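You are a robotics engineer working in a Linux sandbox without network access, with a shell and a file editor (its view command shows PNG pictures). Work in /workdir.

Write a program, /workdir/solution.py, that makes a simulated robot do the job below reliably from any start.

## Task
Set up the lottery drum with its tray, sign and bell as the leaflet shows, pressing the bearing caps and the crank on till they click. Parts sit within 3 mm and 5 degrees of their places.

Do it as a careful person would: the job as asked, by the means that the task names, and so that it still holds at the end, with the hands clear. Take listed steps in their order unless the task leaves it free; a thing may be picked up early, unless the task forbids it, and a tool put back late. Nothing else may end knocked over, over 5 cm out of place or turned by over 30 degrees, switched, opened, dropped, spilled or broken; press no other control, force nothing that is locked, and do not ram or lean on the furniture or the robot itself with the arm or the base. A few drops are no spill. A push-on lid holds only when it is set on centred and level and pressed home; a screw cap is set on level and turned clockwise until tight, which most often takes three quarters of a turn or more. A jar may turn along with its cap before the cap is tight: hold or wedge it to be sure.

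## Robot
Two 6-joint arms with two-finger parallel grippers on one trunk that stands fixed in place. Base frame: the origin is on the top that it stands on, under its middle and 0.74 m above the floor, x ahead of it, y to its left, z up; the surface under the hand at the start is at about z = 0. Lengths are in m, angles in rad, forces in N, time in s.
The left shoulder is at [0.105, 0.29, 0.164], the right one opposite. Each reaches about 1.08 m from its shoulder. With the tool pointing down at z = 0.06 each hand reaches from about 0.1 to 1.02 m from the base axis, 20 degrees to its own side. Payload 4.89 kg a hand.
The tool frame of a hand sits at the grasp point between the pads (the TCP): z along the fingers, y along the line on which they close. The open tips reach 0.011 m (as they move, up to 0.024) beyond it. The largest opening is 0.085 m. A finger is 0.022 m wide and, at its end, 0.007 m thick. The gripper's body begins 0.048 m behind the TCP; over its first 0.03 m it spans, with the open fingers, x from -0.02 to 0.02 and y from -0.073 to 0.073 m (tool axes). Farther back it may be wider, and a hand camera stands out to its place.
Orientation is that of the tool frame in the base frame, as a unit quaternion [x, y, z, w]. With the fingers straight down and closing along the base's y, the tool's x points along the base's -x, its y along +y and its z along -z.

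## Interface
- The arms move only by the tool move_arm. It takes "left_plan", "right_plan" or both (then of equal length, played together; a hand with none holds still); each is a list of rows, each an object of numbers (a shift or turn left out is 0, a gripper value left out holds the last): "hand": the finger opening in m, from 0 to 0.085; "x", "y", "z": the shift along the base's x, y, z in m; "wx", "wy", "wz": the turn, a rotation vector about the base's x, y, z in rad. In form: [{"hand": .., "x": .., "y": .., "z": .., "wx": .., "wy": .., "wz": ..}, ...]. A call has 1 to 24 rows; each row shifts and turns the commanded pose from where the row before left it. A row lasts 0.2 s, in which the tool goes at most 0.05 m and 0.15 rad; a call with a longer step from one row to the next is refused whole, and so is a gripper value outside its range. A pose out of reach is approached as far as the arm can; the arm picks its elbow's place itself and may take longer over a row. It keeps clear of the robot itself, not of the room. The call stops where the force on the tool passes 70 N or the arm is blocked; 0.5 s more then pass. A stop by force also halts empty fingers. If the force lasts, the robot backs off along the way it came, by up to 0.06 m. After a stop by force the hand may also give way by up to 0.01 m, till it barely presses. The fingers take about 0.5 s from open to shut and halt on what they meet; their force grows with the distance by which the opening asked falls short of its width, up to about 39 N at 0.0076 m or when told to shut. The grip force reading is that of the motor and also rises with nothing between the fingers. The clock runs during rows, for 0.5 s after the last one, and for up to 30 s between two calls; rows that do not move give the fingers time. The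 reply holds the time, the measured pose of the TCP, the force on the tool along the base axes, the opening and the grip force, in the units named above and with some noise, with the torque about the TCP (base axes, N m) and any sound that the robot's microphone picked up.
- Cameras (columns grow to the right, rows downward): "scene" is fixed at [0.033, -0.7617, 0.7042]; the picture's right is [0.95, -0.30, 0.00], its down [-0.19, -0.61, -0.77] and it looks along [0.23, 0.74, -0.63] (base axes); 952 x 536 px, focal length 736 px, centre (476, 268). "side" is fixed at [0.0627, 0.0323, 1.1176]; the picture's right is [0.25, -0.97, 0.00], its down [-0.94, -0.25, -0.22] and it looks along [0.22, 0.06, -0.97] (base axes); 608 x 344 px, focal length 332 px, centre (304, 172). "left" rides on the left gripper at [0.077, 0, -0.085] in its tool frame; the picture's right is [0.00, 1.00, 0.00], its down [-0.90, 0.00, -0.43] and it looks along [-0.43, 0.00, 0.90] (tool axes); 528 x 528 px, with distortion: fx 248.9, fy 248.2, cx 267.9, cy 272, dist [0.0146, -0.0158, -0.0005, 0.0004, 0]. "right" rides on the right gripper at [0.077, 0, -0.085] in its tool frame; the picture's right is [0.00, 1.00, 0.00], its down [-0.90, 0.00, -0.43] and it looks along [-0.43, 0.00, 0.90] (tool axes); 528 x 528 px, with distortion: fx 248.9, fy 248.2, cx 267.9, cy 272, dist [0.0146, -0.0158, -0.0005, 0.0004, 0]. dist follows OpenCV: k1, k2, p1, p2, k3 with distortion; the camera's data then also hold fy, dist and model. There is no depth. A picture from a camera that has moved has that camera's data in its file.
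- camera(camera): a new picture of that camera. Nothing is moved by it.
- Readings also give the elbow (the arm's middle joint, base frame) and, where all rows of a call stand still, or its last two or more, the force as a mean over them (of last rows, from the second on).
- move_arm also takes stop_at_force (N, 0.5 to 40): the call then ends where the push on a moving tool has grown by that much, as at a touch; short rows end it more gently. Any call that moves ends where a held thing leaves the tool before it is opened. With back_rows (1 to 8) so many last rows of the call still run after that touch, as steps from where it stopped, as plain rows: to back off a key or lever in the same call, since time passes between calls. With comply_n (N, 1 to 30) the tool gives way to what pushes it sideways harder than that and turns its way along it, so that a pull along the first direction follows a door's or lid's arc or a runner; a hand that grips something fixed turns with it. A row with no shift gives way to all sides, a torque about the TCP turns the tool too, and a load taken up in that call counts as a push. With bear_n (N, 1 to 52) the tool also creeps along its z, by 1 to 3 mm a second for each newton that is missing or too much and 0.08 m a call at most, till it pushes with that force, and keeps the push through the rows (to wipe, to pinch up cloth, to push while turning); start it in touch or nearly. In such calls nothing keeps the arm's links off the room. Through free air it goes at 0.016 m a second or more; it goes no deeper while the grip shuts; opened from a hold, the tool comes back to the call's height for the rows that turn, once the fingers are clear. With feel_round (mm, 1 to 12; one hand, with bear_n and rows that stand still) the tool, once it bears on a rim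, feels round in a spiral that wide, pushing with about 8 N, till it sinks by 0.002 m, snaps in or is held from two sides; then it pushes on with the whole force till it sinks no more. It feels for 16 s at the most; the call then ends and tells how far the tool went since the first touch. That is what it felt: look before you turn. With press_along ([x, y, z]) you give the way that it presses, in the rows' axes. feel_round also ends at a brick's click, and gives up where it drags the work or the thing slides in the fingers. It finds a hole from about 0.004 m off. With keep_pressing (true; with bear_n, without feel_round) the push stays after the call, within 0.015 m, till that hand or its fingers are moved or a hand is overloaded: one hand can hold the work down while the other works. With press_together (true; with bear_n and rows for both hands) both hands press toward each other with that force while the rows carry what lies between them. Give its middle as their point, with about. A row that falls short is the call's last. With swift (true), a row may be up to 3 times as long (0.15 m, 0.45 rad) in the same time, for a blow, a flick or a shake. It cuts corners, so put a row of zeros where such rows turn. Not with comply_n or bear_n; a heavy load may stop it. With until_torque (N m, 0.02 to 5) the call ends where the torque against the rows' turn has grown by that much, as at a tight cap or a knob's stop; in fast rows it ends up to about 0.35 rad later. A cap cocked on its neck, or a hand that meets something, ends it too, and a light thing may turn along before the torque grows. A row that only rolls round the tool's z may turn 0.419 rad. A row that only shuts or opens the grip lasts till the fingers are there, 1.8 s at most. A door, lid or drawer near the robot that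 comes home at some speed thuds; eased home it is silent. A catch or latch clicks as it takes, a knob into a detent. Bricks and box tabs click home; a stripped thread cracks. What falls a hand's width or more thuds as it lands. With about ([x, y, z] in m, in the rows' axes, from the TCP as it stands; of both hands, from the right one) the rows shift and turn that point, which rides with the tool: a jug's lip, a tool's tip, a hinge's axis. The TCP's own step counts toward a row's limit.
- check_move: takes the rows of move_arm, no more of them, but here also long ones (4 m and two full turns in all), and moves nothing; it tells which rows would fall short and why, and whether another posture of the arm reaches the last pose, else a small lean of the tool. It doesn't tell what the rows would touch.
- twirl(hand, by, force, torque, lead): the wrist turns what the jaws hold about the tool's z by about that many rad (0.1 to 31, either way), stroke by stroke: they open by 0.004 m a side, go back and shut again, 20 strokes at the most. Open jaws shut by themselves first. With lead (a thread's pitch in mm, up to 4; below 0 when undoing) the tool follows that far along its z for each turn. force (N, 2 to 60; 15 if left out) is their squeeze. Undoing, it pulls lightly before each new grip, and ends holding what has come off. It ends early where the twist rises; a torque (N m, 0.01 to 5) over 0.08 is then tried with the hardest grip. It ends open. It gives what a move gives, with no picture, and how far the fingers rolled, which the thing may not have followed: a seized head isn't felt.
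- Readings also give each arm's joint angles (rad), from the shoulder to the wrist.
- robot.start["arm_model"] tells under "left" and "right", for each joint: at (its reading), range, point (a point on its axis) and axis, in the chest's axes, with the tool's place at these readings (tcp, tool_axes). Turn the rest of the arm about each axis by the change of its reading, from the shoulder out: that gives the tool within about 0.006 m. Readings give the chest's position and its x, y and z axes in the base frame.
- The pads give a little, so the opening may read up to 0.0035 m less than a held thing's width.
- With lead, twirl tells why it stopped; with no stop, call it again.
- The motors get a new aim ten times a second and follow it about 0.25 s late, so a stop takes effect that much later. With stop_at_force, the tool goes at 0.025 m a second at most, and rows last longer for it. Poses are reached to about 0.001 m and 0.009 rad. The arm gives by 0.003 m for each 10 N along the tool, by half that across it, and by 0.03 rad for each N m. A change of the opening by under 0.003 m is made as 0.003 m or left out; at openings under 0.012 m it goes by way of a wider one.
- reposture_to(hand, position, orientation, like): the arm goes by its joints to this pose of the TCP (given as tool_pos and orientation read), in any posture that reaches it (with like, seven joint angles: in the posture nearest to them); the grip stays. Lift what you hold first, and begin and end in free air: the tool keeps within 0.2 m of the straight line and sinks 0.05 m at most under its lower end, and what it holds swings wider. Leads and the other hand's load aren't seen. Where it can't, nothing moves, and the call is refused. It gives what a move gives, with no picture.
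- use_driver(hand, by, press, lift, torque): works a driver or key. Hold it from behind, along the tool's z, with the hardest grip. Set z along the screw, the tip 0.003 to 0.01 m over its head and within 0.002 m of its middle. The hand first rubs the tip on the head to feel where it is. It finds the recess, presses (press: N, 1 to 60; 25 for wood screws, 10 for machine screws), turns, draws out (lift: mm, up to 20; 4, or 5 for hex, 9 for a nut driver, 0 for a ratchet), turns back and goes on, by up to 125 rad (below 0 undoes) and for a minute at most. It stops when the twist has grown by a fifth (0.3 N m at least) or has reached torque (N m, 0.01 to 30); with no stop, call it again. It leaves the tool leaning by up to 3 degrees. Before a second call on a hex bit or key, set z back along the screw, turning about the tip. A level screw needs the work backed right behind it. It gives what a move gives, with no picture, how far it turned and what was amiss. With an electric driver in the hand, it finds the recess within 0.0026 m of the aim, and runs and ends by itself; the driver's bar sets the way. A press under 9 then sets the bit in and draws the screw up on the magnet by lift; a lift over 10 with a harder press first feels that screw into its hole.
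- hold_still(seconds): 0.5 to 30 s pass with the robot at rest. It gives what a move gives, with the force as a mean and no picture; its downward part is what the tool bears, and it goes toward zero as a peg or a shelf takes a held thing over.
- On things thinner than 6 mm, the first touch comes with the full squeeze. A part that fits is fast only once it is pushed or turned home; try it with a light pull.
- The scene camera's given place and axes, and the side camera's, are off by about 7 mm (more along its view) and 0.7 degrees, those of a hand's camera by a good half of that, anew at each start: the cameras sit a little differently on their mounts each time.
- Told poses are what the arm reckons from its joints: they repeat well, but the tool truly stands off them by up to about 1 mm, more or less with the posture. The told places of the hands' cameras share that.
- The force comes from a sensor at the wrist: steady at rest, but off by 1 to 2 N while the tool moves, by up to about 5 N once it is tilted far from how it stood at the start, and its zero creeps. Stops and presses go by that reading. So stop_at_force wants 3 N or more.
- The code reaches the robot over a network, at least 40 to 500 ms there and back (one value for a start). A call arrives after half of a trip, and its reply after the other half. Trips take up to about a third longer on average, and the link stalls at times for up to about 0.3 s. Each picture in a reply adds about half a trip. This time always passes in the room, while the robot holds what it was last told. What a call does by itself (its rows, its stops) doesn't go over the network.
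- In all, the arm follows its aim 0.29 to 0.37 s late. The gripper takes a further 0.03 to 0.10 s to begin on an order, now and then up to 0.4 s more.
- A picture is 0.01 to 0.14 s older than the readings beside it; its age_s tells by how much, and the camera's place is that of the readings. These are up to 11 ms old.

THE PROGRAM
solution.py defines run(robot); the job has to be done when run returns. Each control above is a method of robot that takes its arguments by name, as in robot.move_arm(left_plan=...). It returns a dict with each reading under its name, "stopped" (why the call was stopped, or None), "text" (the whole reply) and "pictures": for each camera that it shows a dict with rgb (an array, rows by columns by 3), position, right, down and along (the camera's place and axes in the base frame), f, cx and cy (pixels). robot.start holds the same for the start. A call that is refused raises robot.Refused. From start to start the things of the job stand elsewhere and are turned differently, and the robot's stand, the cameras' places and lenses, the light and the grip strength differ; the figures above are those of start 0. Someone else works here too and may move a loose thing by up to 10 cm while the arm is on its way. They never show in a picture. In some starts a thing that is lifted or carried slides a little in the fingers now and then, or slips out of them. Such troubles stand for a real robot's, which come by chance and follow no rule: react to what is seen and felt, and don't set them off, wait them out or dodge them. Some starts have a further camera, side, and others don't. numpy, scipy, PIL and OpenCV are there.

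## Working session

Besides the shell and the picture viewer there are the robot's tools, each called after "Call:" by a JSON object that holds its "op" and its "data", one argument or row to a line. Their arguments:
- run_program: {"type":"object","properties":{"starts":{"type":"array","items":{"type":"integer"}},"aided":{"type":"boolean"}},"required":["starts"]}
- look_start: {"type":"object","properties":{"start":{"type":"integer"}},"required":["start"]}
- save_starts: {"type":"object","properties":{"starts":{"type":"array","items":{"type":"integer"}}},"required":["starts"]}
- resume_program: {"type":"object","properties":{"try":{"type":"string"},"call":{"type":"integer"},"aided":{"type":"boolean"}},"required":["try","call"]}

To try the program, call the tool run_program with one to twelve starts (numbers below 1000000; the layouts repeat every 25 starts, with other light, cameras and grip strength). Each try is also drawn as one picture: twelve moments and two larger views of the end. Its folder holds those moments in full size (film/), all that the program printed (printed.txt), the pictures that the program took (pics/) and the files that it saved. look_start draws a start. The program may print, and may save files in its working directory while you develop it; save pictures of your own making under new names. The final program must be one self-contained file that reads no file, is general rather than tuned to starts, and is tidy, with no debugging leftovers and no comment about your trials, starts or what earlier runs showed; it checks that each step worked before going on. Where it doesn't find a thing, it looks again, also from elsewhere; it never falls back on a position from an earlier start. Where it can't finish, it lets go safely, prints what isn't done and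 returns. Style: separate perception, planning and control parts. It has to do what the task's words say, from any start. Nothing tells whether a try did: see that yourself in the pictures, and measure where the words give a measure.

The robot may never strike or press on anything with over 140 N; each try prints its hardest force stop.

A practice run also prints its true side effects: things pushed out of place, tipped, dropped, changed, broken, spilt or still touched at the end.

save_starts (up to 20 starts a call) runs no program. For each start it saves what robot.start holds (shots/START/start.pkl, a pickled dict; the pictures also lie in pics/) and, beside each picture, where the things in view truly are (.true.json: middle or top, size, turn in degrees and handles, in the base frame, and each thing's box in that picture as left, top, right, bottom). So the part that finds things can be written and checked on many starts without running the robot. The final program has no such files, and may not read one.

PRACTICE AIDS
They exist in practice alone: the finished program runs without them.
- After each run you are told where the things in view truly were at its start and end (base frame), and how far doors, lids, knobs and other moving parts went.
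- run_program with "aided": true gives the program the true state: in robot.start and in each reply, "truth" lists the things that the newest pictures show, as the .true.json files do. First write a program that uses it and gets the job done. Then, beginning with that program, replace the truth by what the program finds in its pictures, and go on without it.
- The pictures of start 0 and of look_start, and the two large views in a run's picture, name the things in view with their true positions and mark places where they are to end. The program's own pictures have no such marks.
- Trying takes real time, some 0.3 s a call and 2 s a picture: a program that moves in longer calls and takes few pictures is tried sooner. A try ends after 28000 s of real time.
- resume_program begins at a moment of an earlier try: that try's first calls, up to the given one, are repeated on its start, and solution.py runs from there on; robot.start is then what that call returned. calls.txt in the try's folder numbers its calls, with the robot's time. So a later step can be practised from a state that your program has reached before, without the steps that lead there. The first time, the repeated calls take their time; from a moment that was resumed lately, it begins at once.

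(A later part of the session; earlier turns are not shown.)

```bash
cd /workdir && cat src/f_control.py
```

```text
# =============================================================================
# Control
# =============================================================================

ROW_KEYS = ("x", "y", "z", "wx", "wy", "wz")
MOST_ROWS, LONGEST_ROW, WIDEST_TURN = 24, 0.045, 0.14
GIVE = 0.15 * MM  # for each newton across the tool; along it the arm gives twice as much


class Trouble(Exception):
    """A step has not gone as it should."""


class Arms:
    """Moves the arms and keeps their readings and the poses that they were last told."""

    def __init__(self, robot):
        self.robot = robot
        self.reading = robot.start
        self.aim = {hand: self.pose(hand) for hand in HANDS}
        self.clicks = 0

    def pose(self, hand):
        rotation = Rotation.from_quat(self.reading[hand + "_orientation"]).as_matrix()
        return frame(rotation, self.reading[hand + "_tool_pos"])

    def joints(self, hand):
        exact = joints_for(hand, self.pose(hand))
        told = np.delete(self.reading[hand + "_joint angles"], 2)
        return exact if exact is not None and np.abs(exact - told).max() < 0.05 else told

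    def force(self, hand):
        return np.array(self.reading[hand + "_wrist_force"])

    def opening(self, hand):
        return float(np.clip(self.reading[hand + "_width"], 0, WIDEST))

    def picture(self, hand):
        return self.robot.camera(camera=hand)["pictures"][hand]

    def _rows(self, hand, poses):
        steps = [np.r_[b[:3, 3] - a[:3, 3], rotation_between(a, b)] for a, b in zip([self.aim[hand]] + poses, poses)]
        return [dict(zip(ROW_KEYS, map(float, step))) for step in steps]

    def short_of(self, hand, poses):
        """The first pose on a way that the robot says it would not get to, or None."""
        picked = [poses[k] for k in np.unique(np.linspace(0, len(poses) - 1, MOST_ROWS).astype(int))]
        try:
            answer = self.robot.check_move(**{hand + "_plan": self._rows(hand, picked)})
        except self.robot.Refused:
            return None
        row = re.search(r"row (\d+)", answer.get(hand + " hand would fall short", ""))
        return picked[int(row.group(1)) - 1] if row else None

    def play(self, plans, opening=None, **options):
        """Takes each hand through its list of poses, a row for each.  Tells why it stopped early, if it did."""
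        rows = {hand: self._rows(hand, poses) for hand, poses in plans.items()}
        for hand in rows:
            if opening is not None:
                rows[hand][0]["hand"] = float(opening)
        for start in range(0, max(map(len, rows.values())), MOST_ROWS):
            call = {hand + "_plan": rows[hand][start:start + MOST_ROWS] for hand in rows}
            try:
                self.reading = self.robot.move_arm(**call, **options)
            except self.robot.Refused as refusal:
                self.aim.update({hand: self.pose(hand) for hand in plans})
                raise Trouble(f"a move was refused ({refusal})") from None
            self.clicks += bool(re.search("snap|click", str(self.reading.get("heard"))))
            if self.reading["stopped"]:
                self.aim.update({hand: self.pose(hand) for hand in plans})
                if "left the tool" in self.reading["stopped"]:
                    raise Trouble("the hand lost its hold")
                return self.reading["stopped"]
        self.aim.update({hand: poses[-1] for hand, poses in plans.items()})
        return None

    def follow(self, hand, poses, rooms, opening=None):
        """Goes along a planned way, the slower the less room there is."""
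        picked, last = [], self.aim[hand]
        for index, pose in enumerate(poses):
            if index + 1 < len(poses):
                distance, angle = gap(last, poses[index + 1])
                share = np.clip(rooms[max(0, index - 2):index + 5].min() / FAR, 0.3, 1.0)
                if distance < share * LONGEST_ROW and angle < share * WIDEST_TURN:
                    continue
            picked += rows_to(last, pose, LONGEST_ROW)
            last = pose
        self._arrive(hand, self.play({hand: picked}, opening))

    def straight(self, hand, target, step=0.02, opening=None):
        """Goes straight to a pose through free air."""
        self._arrive(hand, self.play({hand: rows_to(self.aim[hand], target, step)}, opening))

    def _arrive(self, hand, stopped):
        distance, angle = gap(self.aim[hand], self.pose(hand))
        if distance > 1.5 * MM or angle > 0.7 * DEG:
            self.aim[hand] = self.pose(hand)
        if stopped or distance > 6 * MM or angle > 3 * DEG:
            raise Trouble(f"the {hand} hand did not get there ({stopped or 'it fell short'})")

    def feel(self, hand, target, force, step=0.004):
        """Goes straight toward a pose until it is pushed back with a force.  Tells whether it was."""
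        return bool(self.play({hand: rows_to(self.aim[hand], target, step)}, stop_at_force=force))

    def set_fingers(self, hand, opening):
        self.play({hand: [self.aim[hand]] * 2}, opening)

    def rest(self, hand):
        self.play({hand: [self.aim[hand]] * 2})

    def settle(self, hand, target, point=(0, 0, 0)):
        """Nudges the hand until a point that it carries reads where a pose of the tool would have it."""
        for _ in range(3):
            pose = self.pose(hand)
            if np.linalg.norm(place(target, point) - place(pose, point)) < 0.3 * MM and gap(target, pose)[1] < 0.3 * DEG:
                return
            if self.play({hand: [target @ inverse(pose) @ self.aim[hand]] * 2}):
                raise Trouble(f"the {hand} hand was stopped")

    def nudge(self, ways, rows=1):
        """Shifts hands from wherever the robot is holding them, also against a push."""
        self.play({hand: [shift(*way * (row + 1) / rows) @ self.aim[hand] for row in range(rows)] for hand, way in ways.items()})
        self.aim.update({hand: self.pose(hand) for hand in ways})

    def bear(self, hand, way, force):
        """Pushes along a way with a force."""
        self.play({hand: [self.aim[hand]] * 5}, bear_n=float(force), press_along=list(map(float, way)))
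        self.aim[hand] = self.pose(hand)

    def creep(self, hand, step, zero, stand):
        """Shifts a hand by a step and gives way to what pushes it sideways, while the other hand keeps to its stand."""
        way, push = unit(step), self.force(hand) - zero
        lag = stand[:3, 3] - self.pose(OTHER[hand])[:3, 3]
        self.nudge({hand: step + GIVE * (push - way * (push @ way)), OTHER[hand]: way * (lag @ way)})

    def unload(self, zeros):
        """Lets hands give way until their forces read about as they did in free air."""
        for _ in range(4):
            pushes = {hand: self.force(hand) - zero for hand, zero in zeros.items()}
            if max(map(np.linalg.norm, pushes.values())) < 3:
                return
            alongs = {hand: self.pose(hand)[:3, 2] for hand in zeros}
            self.nudge({hand: GIVE * (push + alongs[hand] * (push @ alongs[hand])) for hand, push in pushes.items()}, 2)


def rows_to(start, end, step):
    distance, angle = gap(start, end)
    count = max(1, int(np.ceil(max(distance / step, angle / min(WIDEST_TURN, 5 * step)))))
    way, spin = end[:3, 3] - start[:3, 3], rotation_between(start, end)
    return [shift(*way * share) @ turn(spin * share, start[:3, 3]) @ start for share in np.arange(1, count + 1) / count]


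# A held part: its pose in the tool's frame now and when it was gripped, and where it is meant to go.
Load = namedtuple("Load", "shape pose gripped name grasp target")
CRUISE = 0.21  # hands and loads travel above all parts


class Pilot:
    """Takes the hands and their loads from place to place on planned ways, and takes their pictures."""

    def __init__(self, arms, scene):
        self.arms, self.scene = arms, scene
        self.loads = dict.fromkeys(HANDS)
        self.mounts = {hand: np.eye(4) for hand in HANDS}
        self.shunned = {hand: [] for hand in HANDS}  # postures that the robot has refused
        self.mishaps = {hand: [] for hand in HANDS}  # poses of the tool at which work has gone wrong
        # The shoulders swing no farther over the table until it is known where the tall things stand.
        self.least_pans = {hand: min(arms.joints(hand)[0], 0) - 0.03 for hand in HANDS}
        self.leeway = 0.0

    def obstacles(self, *left_out):
        leaflet = self.scene.poses.get("leaflet")
        fixed = [] if leaflet is None else [(NEXT_PLACE, leaflet @ shift(y=-self.leeway)), (NEXT_STAND, leaflet)]
        return self.scene.bodies(*left_out) + fixed + [(MAST, SAME)]

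    def space(self, hand, *left_out, alone=False, beside=None):
        """A hand's space without some things, with the other arm as it stands, in another posture, or away."""
        arms, other = self.arms, OTHER[hand]
        posture = arms.joints(other) if beside is None else beside
        arm = (None, WIDEST, None) if alone else (posture, arms.opening(other), self.loads[other])
        low, high = free_pans(hand, arms.joints(hand)[0], self.obstacles())
        pans = max(low, self.least_pans.get(hand, low)), high
        return Space(hand, self.scene.walls, self.obstacles(*left_out), *arm, pans, self.shunned[hand], self.mishaps[hand])

    def spaces(self, *left_out):
        return {hand: self.space(hand, *left_out, alone=True) for hand in HANDS}

    def view(self, hand, picture=None):
        bodies = [(MAST, SAME)] + [(gripper(self.arms.opening(h)), self.arms.pose(h)) for h in HANDS] + self.carried(hand)
        balls = np.vstack([forward(h, self.arms.joints(h))[1][0] for h in HANDS]), np.tile(BALL_RADII, 2)
        return View(picture or self.arms.picture(hand), self.arms.pose(hand), self.mounts[hand], bodies, balls)

    def carried(self, *left_out):
        return [(load.shape, self.arms.pose(hand) @ load.pose) for hand, load in self.loads.items() if load and hand not in left_out]

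    def cruise(self, hand):
        """The height of the tool at which what hangs under it passes over everything."""
        load = self.loads[hand]
        if "leaflet" not in self.scene.poses:
            return 0.42
        return CRUISE + (place(load.pose, load.shape.corners)[:, 2].max() if load else 0.02)

    def route(self, hand, joints, opening, beside=None):
        space = self.space(hand, beside=beside)
        return plan_route(space, self.arms.joints(hand), joints, opening, self.loads[hand], self.cruise(hand))

    def go_over(self, hand, goal, opening=None):
        """Takes a hand to a pose or to joint angles; where these are low, only as far as the top of the way down."""
        joints = goal if np.ndim(goal) == 1 else joints_for(hand, goal)
        width = max(self.arms.opening(hand), opening or 0)
        if opening is not None and self.space(hand).clearance(self.arms.joints(hand), width) > TRAVEL_MARGIN:
            width = opening
        for _ in range(4 if joints is not None else 0):
            route = self.route(hand, joints, width)
            if route is None:
                break
            poses, rooms = route
            barred = self.arms.short_of(hand, poses)
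            if barred is None:
                aside = np.linalg.norm(poses[:, :2, 3] - poses[-1, :2, 3], axis=1) > 0.1 * MM
                sinking = np.append(np.diff(poses[:, 2, 3]) < 0, True) & ~aside & (poses[:, 2, 3] < self.cruise(hand) + 5 * MM)
                top = min(np.flatnonzero(~sinking).max(initial=-1) + 2, len(poses))
                roomy = np.argmax(rooms[:top] > 8 * MM) if width > self.arms.opening(hand) + MM else 0
                if roomy:
                    self.arms.follow(hand, poses[:roomy + 1], rooms[:roomy + 1])
                return self.arms.follow(hand, poses[roomy:top], rooms[roomy:top], opening)
            self.shun(hand, barred)
        raise Trouble(f"there is no free way for the {hand} hand")

    def come_down(self, hand, goal):
        """Lowers a hand to a pose under it, ready to stop at a touch."""
        if gap(self.arms.aim[hand], goal)[0] < MM:
            return
        start = self.arms.aim[hand]
        if self.space(hand).room_along(between(start, goal), self.arms.opening(hand), self.loads[hand]) < -MM:
            raise Trouble(f"the way down is not free for the {hand} hand")
        if self.arms.feel(hand, goal, 8, 0.005):
            self.arms.straight(hand, start, 0.01)
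            raise Trouble(f"the {hand} hand was stopped on its way down")

    def go(self, hand, goal, opening=None):
        self.go_over(hand, goal, opening)
        if np.ndim(goal) == 2:
            self.come_down(hand, goal)

    def shun(self, hand, pose):
        joints = joints_for(hand, pose)
        if joints is not None:
            self.shunned[hand].append(joints)

    def park(self, hand, work=()):
        """Takes an arm to where it leaves the other one room, also for going to some postures.  Tells whether it did."""
        arms, other, now = self.arms, OTHER[hand], self.arms.joints(hand)
        options, work = parks(self.space(hand)), np.vstack([arms.joints(other), *work])
        options = sorted(options, key=lambda option: np.abs(option - now) @ JOINT_LEVERS + max(option[0] - 0.45, 0))
        options = [now] * bool(arms.pose(hand)[2, 3] > 0.4) + options
        for postures in [np.vstack([work, sweep(work[0], work[-1])])] + [work] * 3:
            posture, room = plan_park(other, options, postures, WIDEST)
            if room < (-0.01 if postures is work else TRAVEL_MARGIN):
                continue
            options = [option for option in options if option is not posture]
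            if self.route(other, work[-1], 0.0, posture) is not None:
                with contextlib.suppress(Trouble):
                    if posture is not now:
                        self.go(hand, posture)
                    return room > 4 * MM
        return False

    def make_way(self, hand, *tools):
        """Parks the other arm so that this hand can get to some poses; this one goes first if it is in the way."""
        other, space = OTHER[hand], self.space(hand, alone=True)
        work = sorted(work_of(hand, *tools), key=lambda joints: space.clearance(joints, 0.0, self.loads[hand])[0])
        if not self.park(other, work) and work:
            wanted, _ = plan_park(hand, parks(self.space(other, alone=True)), work, WIDEST)
            self.park(hand, [] if wanted is None else [wanted])
            self.park(other, work)

    @contextlib.contextmanager
    def working_at(self, hand, tool):
        """Makes way for work at a pose, and keeps the pose in mind if the work goes wrong."""
        try:
            yield self.make_way(hand, tool)
        except Trouble:
            self.mishaps[hand].append(tool)
            raise

    def go_to_best(self, hands, poses, costs, opening=None, margin=0.6 * TRAVEL_MARGIN):
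        """Takes one of some hands to the best of some poses that it can get to.  Gives that hand and pose."""
        spaces, widths = self.spaces(), {hand: max(self.arms.opening(hand), opening or 0) for hand in hands}
        options = [(cost + 0.3 * (self.arms.pose(hand)[2, 3] > 0.4), hand, pose) for hand in hands for cost, pose in
                   rank_poses(spaces[hand], poses, costs, self.arms.joints(hand), widths[hand], self.loads[hand], margin)]
        free = ((hand, pose) for _, hand, pose in sorted(options, key=first)
                if room_left(spaces, hand, joints_for(hand, pose), widths[hand]) > margin)
        for hand, pose in itertools.islice(free, 4):
            with contextlib.suppress(Trouble):
                self.make_way(hand, pose)
                self.go(hand, pose, opening)
                return hand, pose
        raise Trouble("no hand can get there")
```

```bash
cd /workdir && cat src/e_planning.py
```

```text
# =============================================================================
# Planning
# =============================================================================

FAR = 0.04            # clearances are not measured beyond this
TRAVEL_MARGIN = 0.02  # kept on the way from one place to another
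WORK_MARGIN = 1.2 * MM
ARM_PADDING = 0.008
SHOULDER_ROOM = 0.082
TABLE_MIDDLE = 0.36 * X
JOINT_LEVERS = np.array([0.6, 0.6, 0.45, 0.3, 0.3, 0.1])


class Space:
    """What one arm has to stay clear of: table, walls, things, itself and, if its joints are given, the other arm."""

    def __init__(self, hand, walls=(), bodies=(), other_joints=None, other_opening=WIDEST, other_load=None,
                 pans=(-np.pi, np.pi), shunned=(), mishaps=()):
        self.hand, self.pans, self.shunned, self.mishaps = hand, pans, shunned, mishaps
        self.planes = np.array([(0, 0, 1, 0)] + list(walls), float)
        tools, balls = forward(OTHER[hand], np.zeros(6) if other_joints is None else other_joints)
        counted = LINK_OF_BALL <= (1 if other_joints is None else len(LINKS))
        self.other_balls, self.other_radii = balls[0, counted], (BALL_RADII + BALL_MARGINS)[counted]
        bodies = list(bodies)
        if other_joints is not None:
            bodies.append((gripper(other_opening), tools[0]))
        if other_load is not None:
            bodies.append((other_load[0], tools[0] @ other_load[1]))
        self.bodies = [(shape, inverse(pose)) for shape, pose in bodies]

    def clearance(self, joints, opening, load=None, table=True):
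        """The least room around arm, gripper and load, for each row of joint angles."""
        joints = np.atleast_2d(joints)
        tools, balls = forward(self.hand, joints)
        probes = gripper(opening).probes
        if load is not None:
            probes = np.vstack([probes, place(load[1], load[0].probes)])
        points = np.einsum("nij,mj->nmi", tools[:, :3, :3], probes) + tools[:, None, :3, 3]
        middle = probes.mean(axis=0)
        middles, spread = tools[:, :3, :3] @ middle + tools[:, :3, 3], np.linalg.norm(probes - middle, axis=1).max()
        moving = np.flatnonzero(LINK_OF_BALL >= 3)[2:]
        links, radii = balls[:, moving], BALL_RADII[moving] + ARM_PADDING
        wide = radii + np.clip(BALL_MARGINS[moving] - ARM_PADDING / 2, 0, 0.02)

        room = np.where((joints[:, 0] > self.pans[0]) & (joints[:, 0] < self.pans[1]), FAR, -FAR)
        for posture in self.shunned:
            room[np.abs(joints - posture) @ JOINT_LEVERS < 0.05] = -FAR
        for plane in self.planes[0 if table else 1:]:
            room = np.min([room, (points @ plane[:3] + plane[3]).min(axis=1),
                           (links @ plane[:3] + plane[3] - radii).min(axis=1)], axis=0)
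        for shape, into in self.bodies:
            rows = np.flatnonzero(shape.within(place(into, middles), spread + FAR))
            local = place(into, points[rows])
            near = shape.within(local, FAR)
            np.minimum.at(room, rows[near.nonzero()[0]], shape.distance(local[near]))
            local = place(into, links)
            near = shape.within(local, wide.max() + FAR)
            np.minimum.at(room, near.nonzero()[0], shape.distance(local[near]) - wide[near.nonzero()[1]])

        own = np.isin(LINK_OF_BALL, (0, 1, 2, 3, 5))
        others = np.broadcast_to(self.other_balls, (len(tools),) + self.other_balls.shape)
        centres = np.concatenate([others, balls[:, own]], axis=1)
        sizes = np.r_[self.other_radii, (BALL_RADII + BALL_MARGINS)[own]]
        rows, picks = np.nonzero(np.linalg.norm(centres - middles[:, None], axis=2) < sizes + spread + FAR)
        np.minimum.at(room, rows, np.linalg.norm(points[rows] - centres[rows, picks, None], axis=2).min(axis=1) - sizes[picks])
        apart = np.linalg.norm(links[:, :, None] - self.other_balls, axis=3) - radii[:, None] - self.other_radii
        wrist, trunk = LINK_OF_BALL >= 6, LINK_OF_BALL <= 3
        folded = (np.linalg.norm(balls[:, wrist, None] - balls[:, None, trunk], axis=3)
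                  - BALL_RADII[wrist, None] - BALL_RADII[trunk])
        return np.min([room, apart.min(axis=(1, 2)), folded.min(axis=(1, 2))], axis=0)

    def room_along(self, poses, opening, load=None):
        """The least clearance over some poses of the tool; negative where one is out of reach."""
        path = reach_all(self.hand, poses)
        return -1.0 if path is None else self.clearance(path, opening, load).min()


def free_pans(hand, pan, bodies):
    """How far an arm can pan each way from an angle before its low shoulder comes too near one of some things."""
    pans = pan + np.arange(-150, 151) * 0.02
    shoulders = forward(hand, pans[:, None] * np.eye(6)[0])[1][:, LINK_OF_BALL == 2][:, -1]
    points = np.vstack([place(pose, shape.probes) for shape, pose in bodies])
    points = points[np.linalg.norm(points - shoulders.mean(axis=0), axis=1) < UPPER_ARM_SIDE + 1.2 * SHOULDER_ROOM]
    room = np.linalg.norm(shoulders[:, None] - points, axis=2).min(axis=1, initial=1.0)
    barred = pans[room < min(SHOULDER_ROOM, room[150] - 0.5 * MM)]
    return barred[barred < pan].max(initial=-np.pi), barred[barred > pan].min(initial=np.pi)


def between(start, end, step=0.01):
    """Evenly spaced poses on the straight way from one pose to another, both included."""
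    way, spin = end[:3, 3] - start[:3, 3], rotation_between(start, end)
    count = max(1, int(np.ceil(max(np.linalg.norm(way), 0.15 * np.linalg.norm(spin)) / step - 1e-6)))
    return [shift(*way * share) @ turn(spin * share, start[:3, 3]) @ start for share in np.linspace(0, 1, count + 1)]


def reach_all(hand, poses):
    """Joint angles for a run of poses, or None unless the arm can go through them without a flip."""
    path = [joints_for(hand, pose) for pose in poses]
    if any(joints is None for joints in path) or np.abs(np.diff(path, axis=0)).max(initial=0) > 1.0:
        return None


def sweep(start, end):
    return np.linspace(start, end, 2 + int(np.abs(end - start) @ JOINT_LEVERS / 0.025))


def _rise(space, joints, opening, load, lowest):
    """The free way up from a posture, if need be back from under something first: joint angles, heights and clearances."""
    pose, ways = forward(space.hand, joints)[0][0], []
    for back in (0, 4, 8):
        poses = [backed_off(pose, 0.01 * step) for step in range(back + 1)]
        poses += [shift(z=up) @ poses[-1] for up in np.arange(0.01, 0.46 - poses[-1][2, 3], 0.01)]
        path = [joints]
        for reached in (joints_for(space.hand, pose) for pose in poses[1:]):
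            if reached is None or np.abs(reached - path[-1]).max() > 0.5:
                break
            path.append(reached)
        room = space.clearance(path, opening, load)
        free = np.logical_and.accumulate(room >= min(room[0] - 1.5 * MM, 4 * MM))
        end = 1 + np.flatnonzero(free & (room >= min(room[free].max() - MM, TRAVEL_MARGIN)))[-1]
        ways.append((np.array(path[:end]), np.array(poses)[:end, 2, 3], room[:end]))
        if room[end - 1] >= TRAVEL_MARGIN or poses[end - 1][2, 3] >= lowest:
            break
    return max(ways, key=lambda way: way[2][-1])


def _detour(free_part, start, goal):
    """Grows a tree of free moves from each end until they meet.  Gives the corners of the way, or None."""
    random, trees = np.random.default_rng(0), ([[start]], [[goal]])
    for turn_number in range(240):
        target = start + random.uniform() * (goal - start) + random.normal(size=6) * (0.4, 0.3, 0.4, 0.4, 0.3, 0.9)
        target, ends = np.clip(target, JOINT_LOW + 0.15, JOINT_HIGH - 0.15), []
        for tree in trees[::1 if turn_number % 2 else -1]:
            branch = min(tree, key=lambda way: np.abs(way[-1] - target) @ JOINT_LEVERS)
            reached = free_part(branch[-1], target)
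            tree.append(branch + [reached])
            ends.append(reached)
            target = reached
        if np.array_equal(*ends):
            way, corners = trees[0][-1] + trees[1][-1][-2::-1], [0]
            while corners[-1] < len(way) - 1:
                corners.append(next(k for k in range(len(way) - 1, corners[-1], -1) if k == corners[-1] + 1
                                    or np.array_equal(free_part(way[corners[-1]], way[k]), way[k])))
            return [way[k] for k in corners]
    return None


def plan_route(space, start, goal, opening, load=None, lowest=0.0):
    """A free way in joint angles: up, across and down.  Gives the tool's poses and their clearances, or None."""
    if space.clearance(goal, opening, load) < -MM:
        return None
    rises = [_rise(space, joints, opening, load, lowest) for joints in (start, goal)]
    lowest = max(lowest, min(heights[0] for _, heights, _ in rises))
    for extra, search in ((0, False), (0.03, False), (0.07, False), (0.12, False), (0.2, False), (0.06, True)):
        tops = [min(np.searchsorted(heights, lowest + extra - 5 * MM), len(heights) - 1) for _, heights, _ in rises]
        up, down = (path[:top + 1] for (path, _, _), top in zip(rises, tops))
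        floor = min(lowest, *(heights[top] for (_, heights, _), top in zip(rises, tops))) - 0.025
        margin = TRAVEL_MARGIN
        if search:
            margin = min(0.6 * margin, *(room[top] - 1.5 * MM for (_, _, room), top in zip(rises, tops)))

        def free_part(a, b):
            way = sweep(a, b)
            free = (space.clearance(way, opening, load) >= margin) & (forward(space.hand, way)[0][:, 2, 3] >= floor)
            return b if free.all() else way[max(np.argmin(free) - 2, 0)]

        corners = [up[-1], down[-1]]
        if free_part(*corners) is not corners[1]:
            corners = _detour(free_part, *corners) if search else None
        if corners is not None:
            path = np.vstack([up[:-1]] + [sweep(a, b)[:-1] for a, b in zip(corners, corners[1:])] + [down[::-1]])
            return forward(space.hand, path)[0], space.clearance(path, opening, load)
    return None


@functools.lru_cache(maxsize=4)
def parks(space):
    """Free joint angles, high over the table, where an arm can wait."""
    options = np.array([(pan, lift, bend, lift + bend, np.pi / 2, 0.0)
                        for lift, bend in ((-0.25, 1.4), (0.0, 1.05), (0.0, 0.65))
                        for pan in (-0.85, -0.45, 0.0, 0.45, 0.95, 1.35)])
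    return options[space.clearance(options, WIDEST) > TRAVEL_MARGIN]


def plan_park(hand, options, work, opening, other_opening=WIDEST, load=None):
    """Of the other arm's options, the first that leaves this hand's work most room; and that room."""
    best = None, -1.0
    for option in options:
        room = Space(hand, other_joints=option, other_opening=other_opening).clearance(work, opening, load, table=False).min()
        if room > best[1] + 3 * MM:
            best = option, room
        if room >= FAR:
            break
    return best


def room_left(spaces, hand, work, opening):
    """How much room the other arm can leave a hand in some postures."""
    return plan_park(hand, parks(spaces[OTHER[hand]]), work, opening)[1]


def rank_poses(space, poses, costs, now, opening, load=None, margin=0.6 * TRAVEL_MARGIN):
    """The free ones of some poses of the tool, each with its cost, which counts the way there and the lack of room."""
    options = [(joints, pose, cost) for pose, cost in zip(poses, costs)
               for joints in [joints_for(space.hand, pose)] if joints is not None]
    rooms = space.clearance([option[0] for option in options], opening, load) if options else []
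    return [(cost + 0.15 * np.abs(joints - now).max() + 2 * (1 - room / FAR) + 0.3 * strain(joints), pose)
            for (joints, pose, cost), room in zip(options, rooms) if room > margin]


def looks_at(point, height, bodies, earlier=(), across=None):
    """Poses of the tool at a height whose camera takes in a point, and their costs.

    Upright ones cost least; those cost more that have something in the way, that repeat an earlier eye's direction,
    or that do not look along a given line.
    """
    poses, costs = [], []
    tilts = np.array([(0, 0, 0), (0, 20, 0), (0, -20, 0), (25, 0, 0), (-25, 0, 0), (0, 40, 0), (0, -40, 0)]) * DEG
    for bearing, tilt, aside in itertools.product(np.arange(12) * 30 * DEG, tilts, (0.0, 0.07)):
        pose = shift(*point) @ turn(bearing * Z) @ turn(tilt) @ DOWN @ shift(x=-aside)
        pose = backed_off(pose, (pose[2, 3] - height) / pose[2, 2])
        eye = place(pose, CAMERA[:3, 3])
        alike = max([unit(eye - point) @ unit(other - point) for other in earlier], default=0.0)
        askew = 0.0 if across is None else 1 - abs(unit(eye - point) @ across)
        poses.append(pose)
        costs.append(0.8 * np.linalg.norm(tilt) + 12 * max(alike - 0.86, 0) + 5 * askew)
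    sights = np.linspace(point, [place(pose, CAMERA[:3, 3]) for pose in poses], 16)[2:]
    blocked = room_among(sights.reshape(-1, 3), bodies).reshape(14, -1).min(axis=0)
    return poses, np.array(costs) + 2 * np.clip(1 - blocked / 0.015, 0, 1.5)


Grasp = namedtuple("Grasp", "tool width cost")
Carry = namedtuple("Carry", "hand grasp opening target cost")
STEEP, STEEPEST = 56 * DEG, 80 * DEG  # how far a hand may lean to fit a part, and to right one
RELEASE_GAP, STAND_OFF, LIFT = 0.011, 0.06, 0.021


def _bite(shape, tool, width):
    """The area, in square millimetres, over which each pad of a hand at a pose lies on a shape."""
    pad = grid_of(Area(shift(z=fingertip(width) - 0.01) @ turn(90 * DEG * X), (10.5 * MM, 9.5 * MM)), MM).reshape(-1, 3)
    return min((shape.distance(place(tool, pad + side * (width / 2 - 1.5 * MM) * Y)) < 0).sum() for side in (-1, 1))


def grasps_of(shape, grips):
    """All the tool's poses in a part's own frame that some grips allow."""
    grasps = []
    for grip in grips:
        across = Z if abs(grip.axis[2]) < 0.5 else X
        for roll, closing in itertools.product(np.arange(24) * 15 * DEG, (grip.axis, -grip.axis)):
            along = turn(roll * grip.axis)[:3, :3] @ across
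            for rank, depth in enumerate(grip.depths):
                origin = np.array(grip.point) * MM + (depth * MM - fingertip(grip.width * MM)) * along
                tool = frame(np.c_[np.cross(closing, along), closing, along], origin)
                bite = _bite(shape, tool, grip.width * MM)
                if bite > 15:
                    grasps.append(Grasp(tool, grip.width * MM, grip.cost + 0.25 * min(rank, 2) + 1.5 * max(1 - bite / 60, 0)))
    return grasps


def backed_off(tool, distance):
    return tool @ shift(z=-distance)


def strain(joints):
    """A cost that grows as joints come near their limits."""
    spare = np.minimum(joints - JOINT_LOW, JOINT_HIGH - joints)
    return np.maximum(1 - spare / 0.25, 0).sum()


def grasp_room(space, shape, pose, grasp, opening, taking=False):
    """The clearance of a hand that takes a part from a pose, or that lowers it there and lets go."""
    tool, lifted = pose @ grasp.tool, shift(z=LIFT) @ pose @ grasp.tool
    if shape.distance(place(grasp.tool, gripper(opening).probes)).min() < 2.5 * MM:
        return -1.0
    room = space.room_along([backed_off(tool, back) for back in (0, 0.02, 0.04, STAND_OFF)], opening)
    if room < WORK_MARGIN:
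        return room
    above = space.room_along([shift(z=up) @ tool for up in (0, 0.015, 0.04, 0.07, 0.1)], grasp.width)
    if taking and above < WORK_MARGIN:
        way = [backed_off(lifted, back) for back in (0, 0.02, 0.05, 0.08)]
        above = space.room_along(way + [shift(z=0.05) @ way[-1]], grasp.width, (shape, inverse(grasp.tool)))
    return min(room, above)


def work_of(hand, *tools):
    """The joint angles at, behind and over some poses of the tool, which the other arm has to leave free."""
    steps = ((0, 0), (0, 0.06), (STAND_OFF, 0), (STAND_OFF, 0.08), (0, 0.13), (0, 0.2))
    poses = [shift(z=up) @ backed_off(tool, back) for tool in tools for back, up in steps]
    return np.array([joints for joints in (joints_for(hand, pose) for pose in poses) if joints is not None])


def release_opening(grasp):
    return min(grasp.width + RELEASE_GAP, WIDEST)


def _effort(space, tool, steepest):
    """What it costs a hand to work at a pose; more where that has gone wrong before, infinite where it cannot."""
    joints = joints_for(space.hand, tool) if slant(tool) < steepest else None
    if joints is None:
        return np.inf
    gaps = [gap(tool, other) for other in space.mishaps]
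    repeats = sum(0.2 + 0.3 * (angle < 20 * DEG) for distance, angle in gaps if distance < 0.025)
    return slant(tool) + max(slant(tool) - STEEP, 0) + 0.3 * strain(joints) + repeats


def anyhow(hand, target, tool):
    """No condition on the hand and pose with which a part comes to a target."""
    return True


def plan_carry(spaces, shape, grasps, pose, targets, leads_on=anyhow, steepest=STEEP):
    """The best hand, grasp and target for taking a part from its pose to one of the targets, or None."""
    options = []
    for grasp, hand in itertools.product(grasps, spaces):
        pick = pose @ grasp.tool
        cost = grasp.cost + _effort(spaces[hand], pick, steepest) + 0.6 * abs(pick[1, 3] - ARM_FOOT[1] * MIRROR[hand][1])
        for target in targets if np.isfinite(cost) else []:
            total = cost + _effort(spaces[hand], target @ grasp.tool, steepest) + 0.05 * gap(pose, target)[1]
            options += [Carry(hand, grasp, min(grasp.width + spare, WIDEST), target, total + extra)
                        for spare, extra in ((0.02, 0), (RELEASE_GAP, 0.3)) if np.isfinite(total)]
    known, best = {}, None

    def room_at(where, option, opening):
        key = (option.hand, id(where), id(option.grasp), opening)
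        if key not in known:
            known[key] = grasp_room(spaces[option.hand], shape, where, option.grasp, opening, where is pose)
        return known[key]

    for option in sorted(options, key=lambda option: option.cost):
        if best is not None and option.cost > best.cost - 0.15:
            break
        hand, tools = option.hand, (pose @ option.grasp.tool, option.target @ option.grasp.tool)
        room = room_at(pose, option, option.opening)
        if room > WORK_MARGIN:
            room = min(room, room_at(option.target, option, release_opening(option.grasp)))
        cost = option.cost + 1.2 * max(1 - room / (6 * MM), 0)
        if room > WORK_MARGIN and (best is None or cost < best.cost):
            room = min(room_left(spaces, hand, work_of(hand, tool), option.opening) for tool in tools)
            cost += 1.0 - room / FAR
            if room > 5 * MM and (best is None or cost < best.cost) and leads_on(hand, option.target, tools[1]):
                best = option._replace(cost=cost)
    return best


def plan_put(space, load, targets, leads_on=anyhow):
    """The best of some targets for a part that is already in the hand, or None."""
    grasp, options = load.grasp._replace(tool=inverse(load.pose)), []
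    for target in targets:
        cost = _effort(space, target @ grasp.tool, STEEPEST)
        room = grasp_room(space, load.shape, target, grasp, release_opening(grasp)) if np.isfinite(cost) else -1.0
        if room > -MM:
            options.append((cost + 1.2 * max(1 - room / (6 * MM), 0) + 0.3 * gap(target, load.target)[1], target))
    return next((target for _, target in sorted(options, key=first)
                 if leads_on(space.hand, target, target @ grasp.tool)), None)


def free_stops(kind, points, bodies):
    """For each of the few roomiest of some points on the table: the poses in which a part can be set down there."""
    room = room_among(points + 0.01 * Z, bodies)
    worth = np.minimum(room, 0.11) - 0.15 * np.linalg.norm(points - TABLE_MIDDLE, axis=1)
    worth[room < kind.shape.radius + 0.02] = -np.inf
    for _ in range(4):
        if np.isfinite(worth.max()):
            spot = points[worth.argmax()]
            worth[np.linalg.norm(points - spot, axis=1) < 0.12] = -np.inf
            yield [shift(*spot) @ rest for rest in headings(kind.rests, [SAME], 45 * DEG)]


def usable(spaces, shape, grasps, poses, leads_on=anyhow, steepest=STEEP):
    """Those of some grasps with which a hand can hold a part at one of some poses."""
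    return [grasp for grasp in grasps if any(
        grasp_room(space, shape, pose, grasp, release_opening(grasp), True) > WORK_MARGIN and leads_on(hand, pose, pose @ grasp.tool)
        for pose in poses if slant(pose @ grasp.tool) < steepest for hand, space in spaces.items())]


def plan_relay(spaces, kind, fitting, pose, targets, stops, leads_on):
    """A carry to one of some groups of stops, or None.

    From there the part can be taken on to a target with one of the fitting grasps, or else be righted.
    """
    def uprightness(stop):
        return round(max(stop[2, :3] @ target[2, :3] for target in targets), 1)

    def carry_to(groups, grasps, goals, *terms):
        known = {}

        def goes_on(hand, stop, tool):
            if id(stop) not in known and len(known) < 40:
                known[id(stop)] = plan_carry(spaces, kind.shape, grasps, stop, goals, *terms)
            return known.get(id(stop)) is not None

        return next(filter(None, (plan_carry(spaces, kind.shape, taking, pose, group, goes_on, STEEPEST) for group in groups)), None)

    every = grasps_of(kind.shape, [*kind.grips, *kind.spares])
    taking = usable(spaces, kind.shape, every, [pose], anyhow, STEEPEST)
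    stops = [list(group) for here in stops for _, group in itertools.groupby(sorted(here, key=uprightness), uprightness)]
    stops.sort(key=lambda group: -uprightness(group[0]))
    if not taking or not stops:
        return None
    return (carry_to(stops, fitting, targets, leads_on)
            or carry_to([group for group in stops if uprightness(group[0]) < 0.9],
                        usable(spaces, kind.shape, every, stops[0], anyhow, STEEPEST), stops[0], anyhow, STEEPEST))


Drag = namedtuple("Drag", "hand tool way")


def _ways_out(points, bodies):
    """The best few level ways along which a part, given by points on it, can slide into the open; each with its cost."""
    least, ways = min(room_among(points, bodies).min(), 0) - 2 * MM, []
    for direction in [turn(angle * Z)[:3, 0] for angle in np.arange(24) * 15 * DEG]:
        options = []
        for way in np.arange(0.01, 0.24, 0.01)[:, None] * direction:
            rooms = [np.minimum(room_among(points + way + up * Z, bodies), 0.04 + up / 2) for up in (0, 0.04, 0.1)]
            if rooms[0].min() < least:
                break
            far = np.linalg.norm(points.mean(axis=0) + way - TABLE_MIDDLE)
            options.append((4 * far + 3 * np.linalg.norm(way) - 25 * (np.mean(rooms) + np.min(rooms)), way))
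        ways += sorted(options[2:], key=first)[:1] + options[3:4]
    return sorted(ways, key=first)[:8]


def plan_drag(spaces, shape, pose, bodies):
    """A pose of a shut hand with its fingertips on a part, and a way along which to draw it into the open; or None."""
    ways, middle = _ways_out(place(pose, shape.probes), bodies), place(pose, shape.skin.mean(axis=0))
    tops = shape.skin[shape.skin_normals @ pose[2, :3] > 0.7]
    tops = place(pose, tops[~shape.hides(tops + MM * pose[2, :3], pose[2, :3])])
    tops = tops[np.unique(np.round((tops - middle) / 0.018), axis=0, return_index=True)[1]]
    tilts, touches = np.array([(0, 0, 0), (0, 25, 0), (0, -25, 0), (20, 0, 0), (-20, 0, 0), (0, 45, 0)]) * DEG, []
    for bearing, tilt, top, hand in itertools.product(np.arange(12) * 30 * DEG, tilts, tops, spaces):
        tool = turn(bearing * Z) @ turn(tilt) @ DOWN
        corners = place(tool, gripper(0).corners)
        tool = shift(*top - corners[corners[:, 2] < corners[:, 2].min() + MM].mean(axis=0)) @ tool
        touches.append((_effort(spaces[hand], tool, STEEP) + 25 * np.linalg.norm((top - middle)[:2]), hand, tool))
    best = np.inf, None
    for cost, hand, tool in sorted(touches, key=first):
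        if not ways or cost + ways[0][0] > best[0] - 0.2 or np.isinf(cost):
            break
        if (spaces[hand].room_along(between(tool, shift(z=0.1) @ tool, 0.035), 0) > 2 * MM
                and shape.distance(place(inverse(pose) @ tool, gripper(0).probes)).min() > -3 * MM):
            best = min([best] + [(cost + extra, Drag(hand, tool, way)) for extra, way in ways
                                 if spaces[hand].room_along(between(tool, shift(*way) @ tool, 0.02), 0) > 2 * MM], key=first)
    return best[1]


def cap_presses(seat, outward):
    """Poses of the shut hand with its fingertips on a cap, on the side away from the drum, and their costs."""
    tip = seat @ turn(-90 * DEG * Z) @ shift(5 * MM * outward, 0, CAP.high[2] + MM)
    options = [(tip @ turn(roll * X) @ turn(2 * DEG * outward * Y) @ DOWN @ shift(z=-fingertip(0)) @ flip, 4 * abs(roll))
               for roll in np.array([0, 10, -10, 20, -20]) * DEG for flip in (SAME, HALF_TURN)]
    return zip(*options)


BACKING_GAP = 0.012


def backings(space, base):
    """Free poses of the shut hand with the edge of its fingertips just behind the axle's short end, best first."""
    end, options = base @ shift(DRUM.low[0] - MM, AXLE_Y * MM, AXLE_Z * MM), []
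    for tilt, roll, flip in itertools.product((30, 42), (0, 20, -20, 40, -40, 55, -55), (SAME, HALF_TURN)):
        pose = end @ turn(roll * DEG * X) @ turn(-tilt * DEG * Y) @ DOWN @ shift(0.0112, 0, -fingertip(0)) @ flip
        aside = shift(*-BACKING_GAP * base[:3, 0]) @ pose
        if space.room_along([pose], 0) > 0 and space.room_along(between(aside, shift(z=0.12) @ aside, 0.03), 0) > 6 * MM:
            options.append((_effort(space, pose, np.pi), pose))
    return [pose for _, pose in sorted(options, key=first)]


def plan_backing(space, options, base, target, tool):
    """The other hand's pose behind the axle that leaves this hand room to bring the crank and slide it on, or None."""
    start, load = shift(*(STEPS["crank"].entry + 0.008) * base[:3, 0]) @ tool, (CRANK, inverse(tool) @ target)
    way, opening = between(start, shift(z=0.2) @ start, 0.03), KINDS["crank"].grips[0].width * MM + RELEASE_GAP
    if space.room_along(way, opening, load) < 4 * MM:
        return None
    postures = [joints_for(OTHER[space.hand], pose) for pose in options]
    best, room = plan_park(space.hand, postures, reach_all(space.hand, [tool] + way), opening, 0, load)
    return next((pose for pose, joints in zip(options, postures) if joints is best and room > TRAVEL_MARGIN), None)


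Stroke = namedtuple("Stroke", "hand poses angle")
DRUM_GRIP = Grip((0, 0, 0), X, 54, (-45,), 0)


def plan_stroke(spaces, axle, angle):
    """A hand's poses for turning the mounted drum by an angle, or by as much of it as can be done; or None."""
    opening = DRUM_GRIP.width * MM + RELEASE_GAP
    uprights = [grasp.tool for grasp in grasps_of(DRUM, [DRUM_GRIP]) if slant(grasp.tool) < DEG]
    for part in (angle, angle / 2, angle / 3):
        for middle, upright, hand in itertools.product(np.array([0, 12, -12, 24, -24]) * DEG, uprights, spaces):
            poses = [axle @ turn((middle + part * share) * X) @ upright for share in np.linspace(-0.5, 0.5, 17)]
            ends = [backed_off(poses[0], STAND_OFF), backed_off(poses[-1], STAND_OFF)]
            way = [shift(z=0.05) @ ends[0], ends[0], *poses, ends[1], shift(z=0.05) @ ends[1]]
            if (max(map(slant, poses)) < STEEP and spaces[hand].room_along(way, opening) > 4 * MM
                    and room_left(spaces, hand, reach_all(hand, way), opening) > TRAVEL_MARGIN):
                return Stroke(hand, poses, part)
    return None
```

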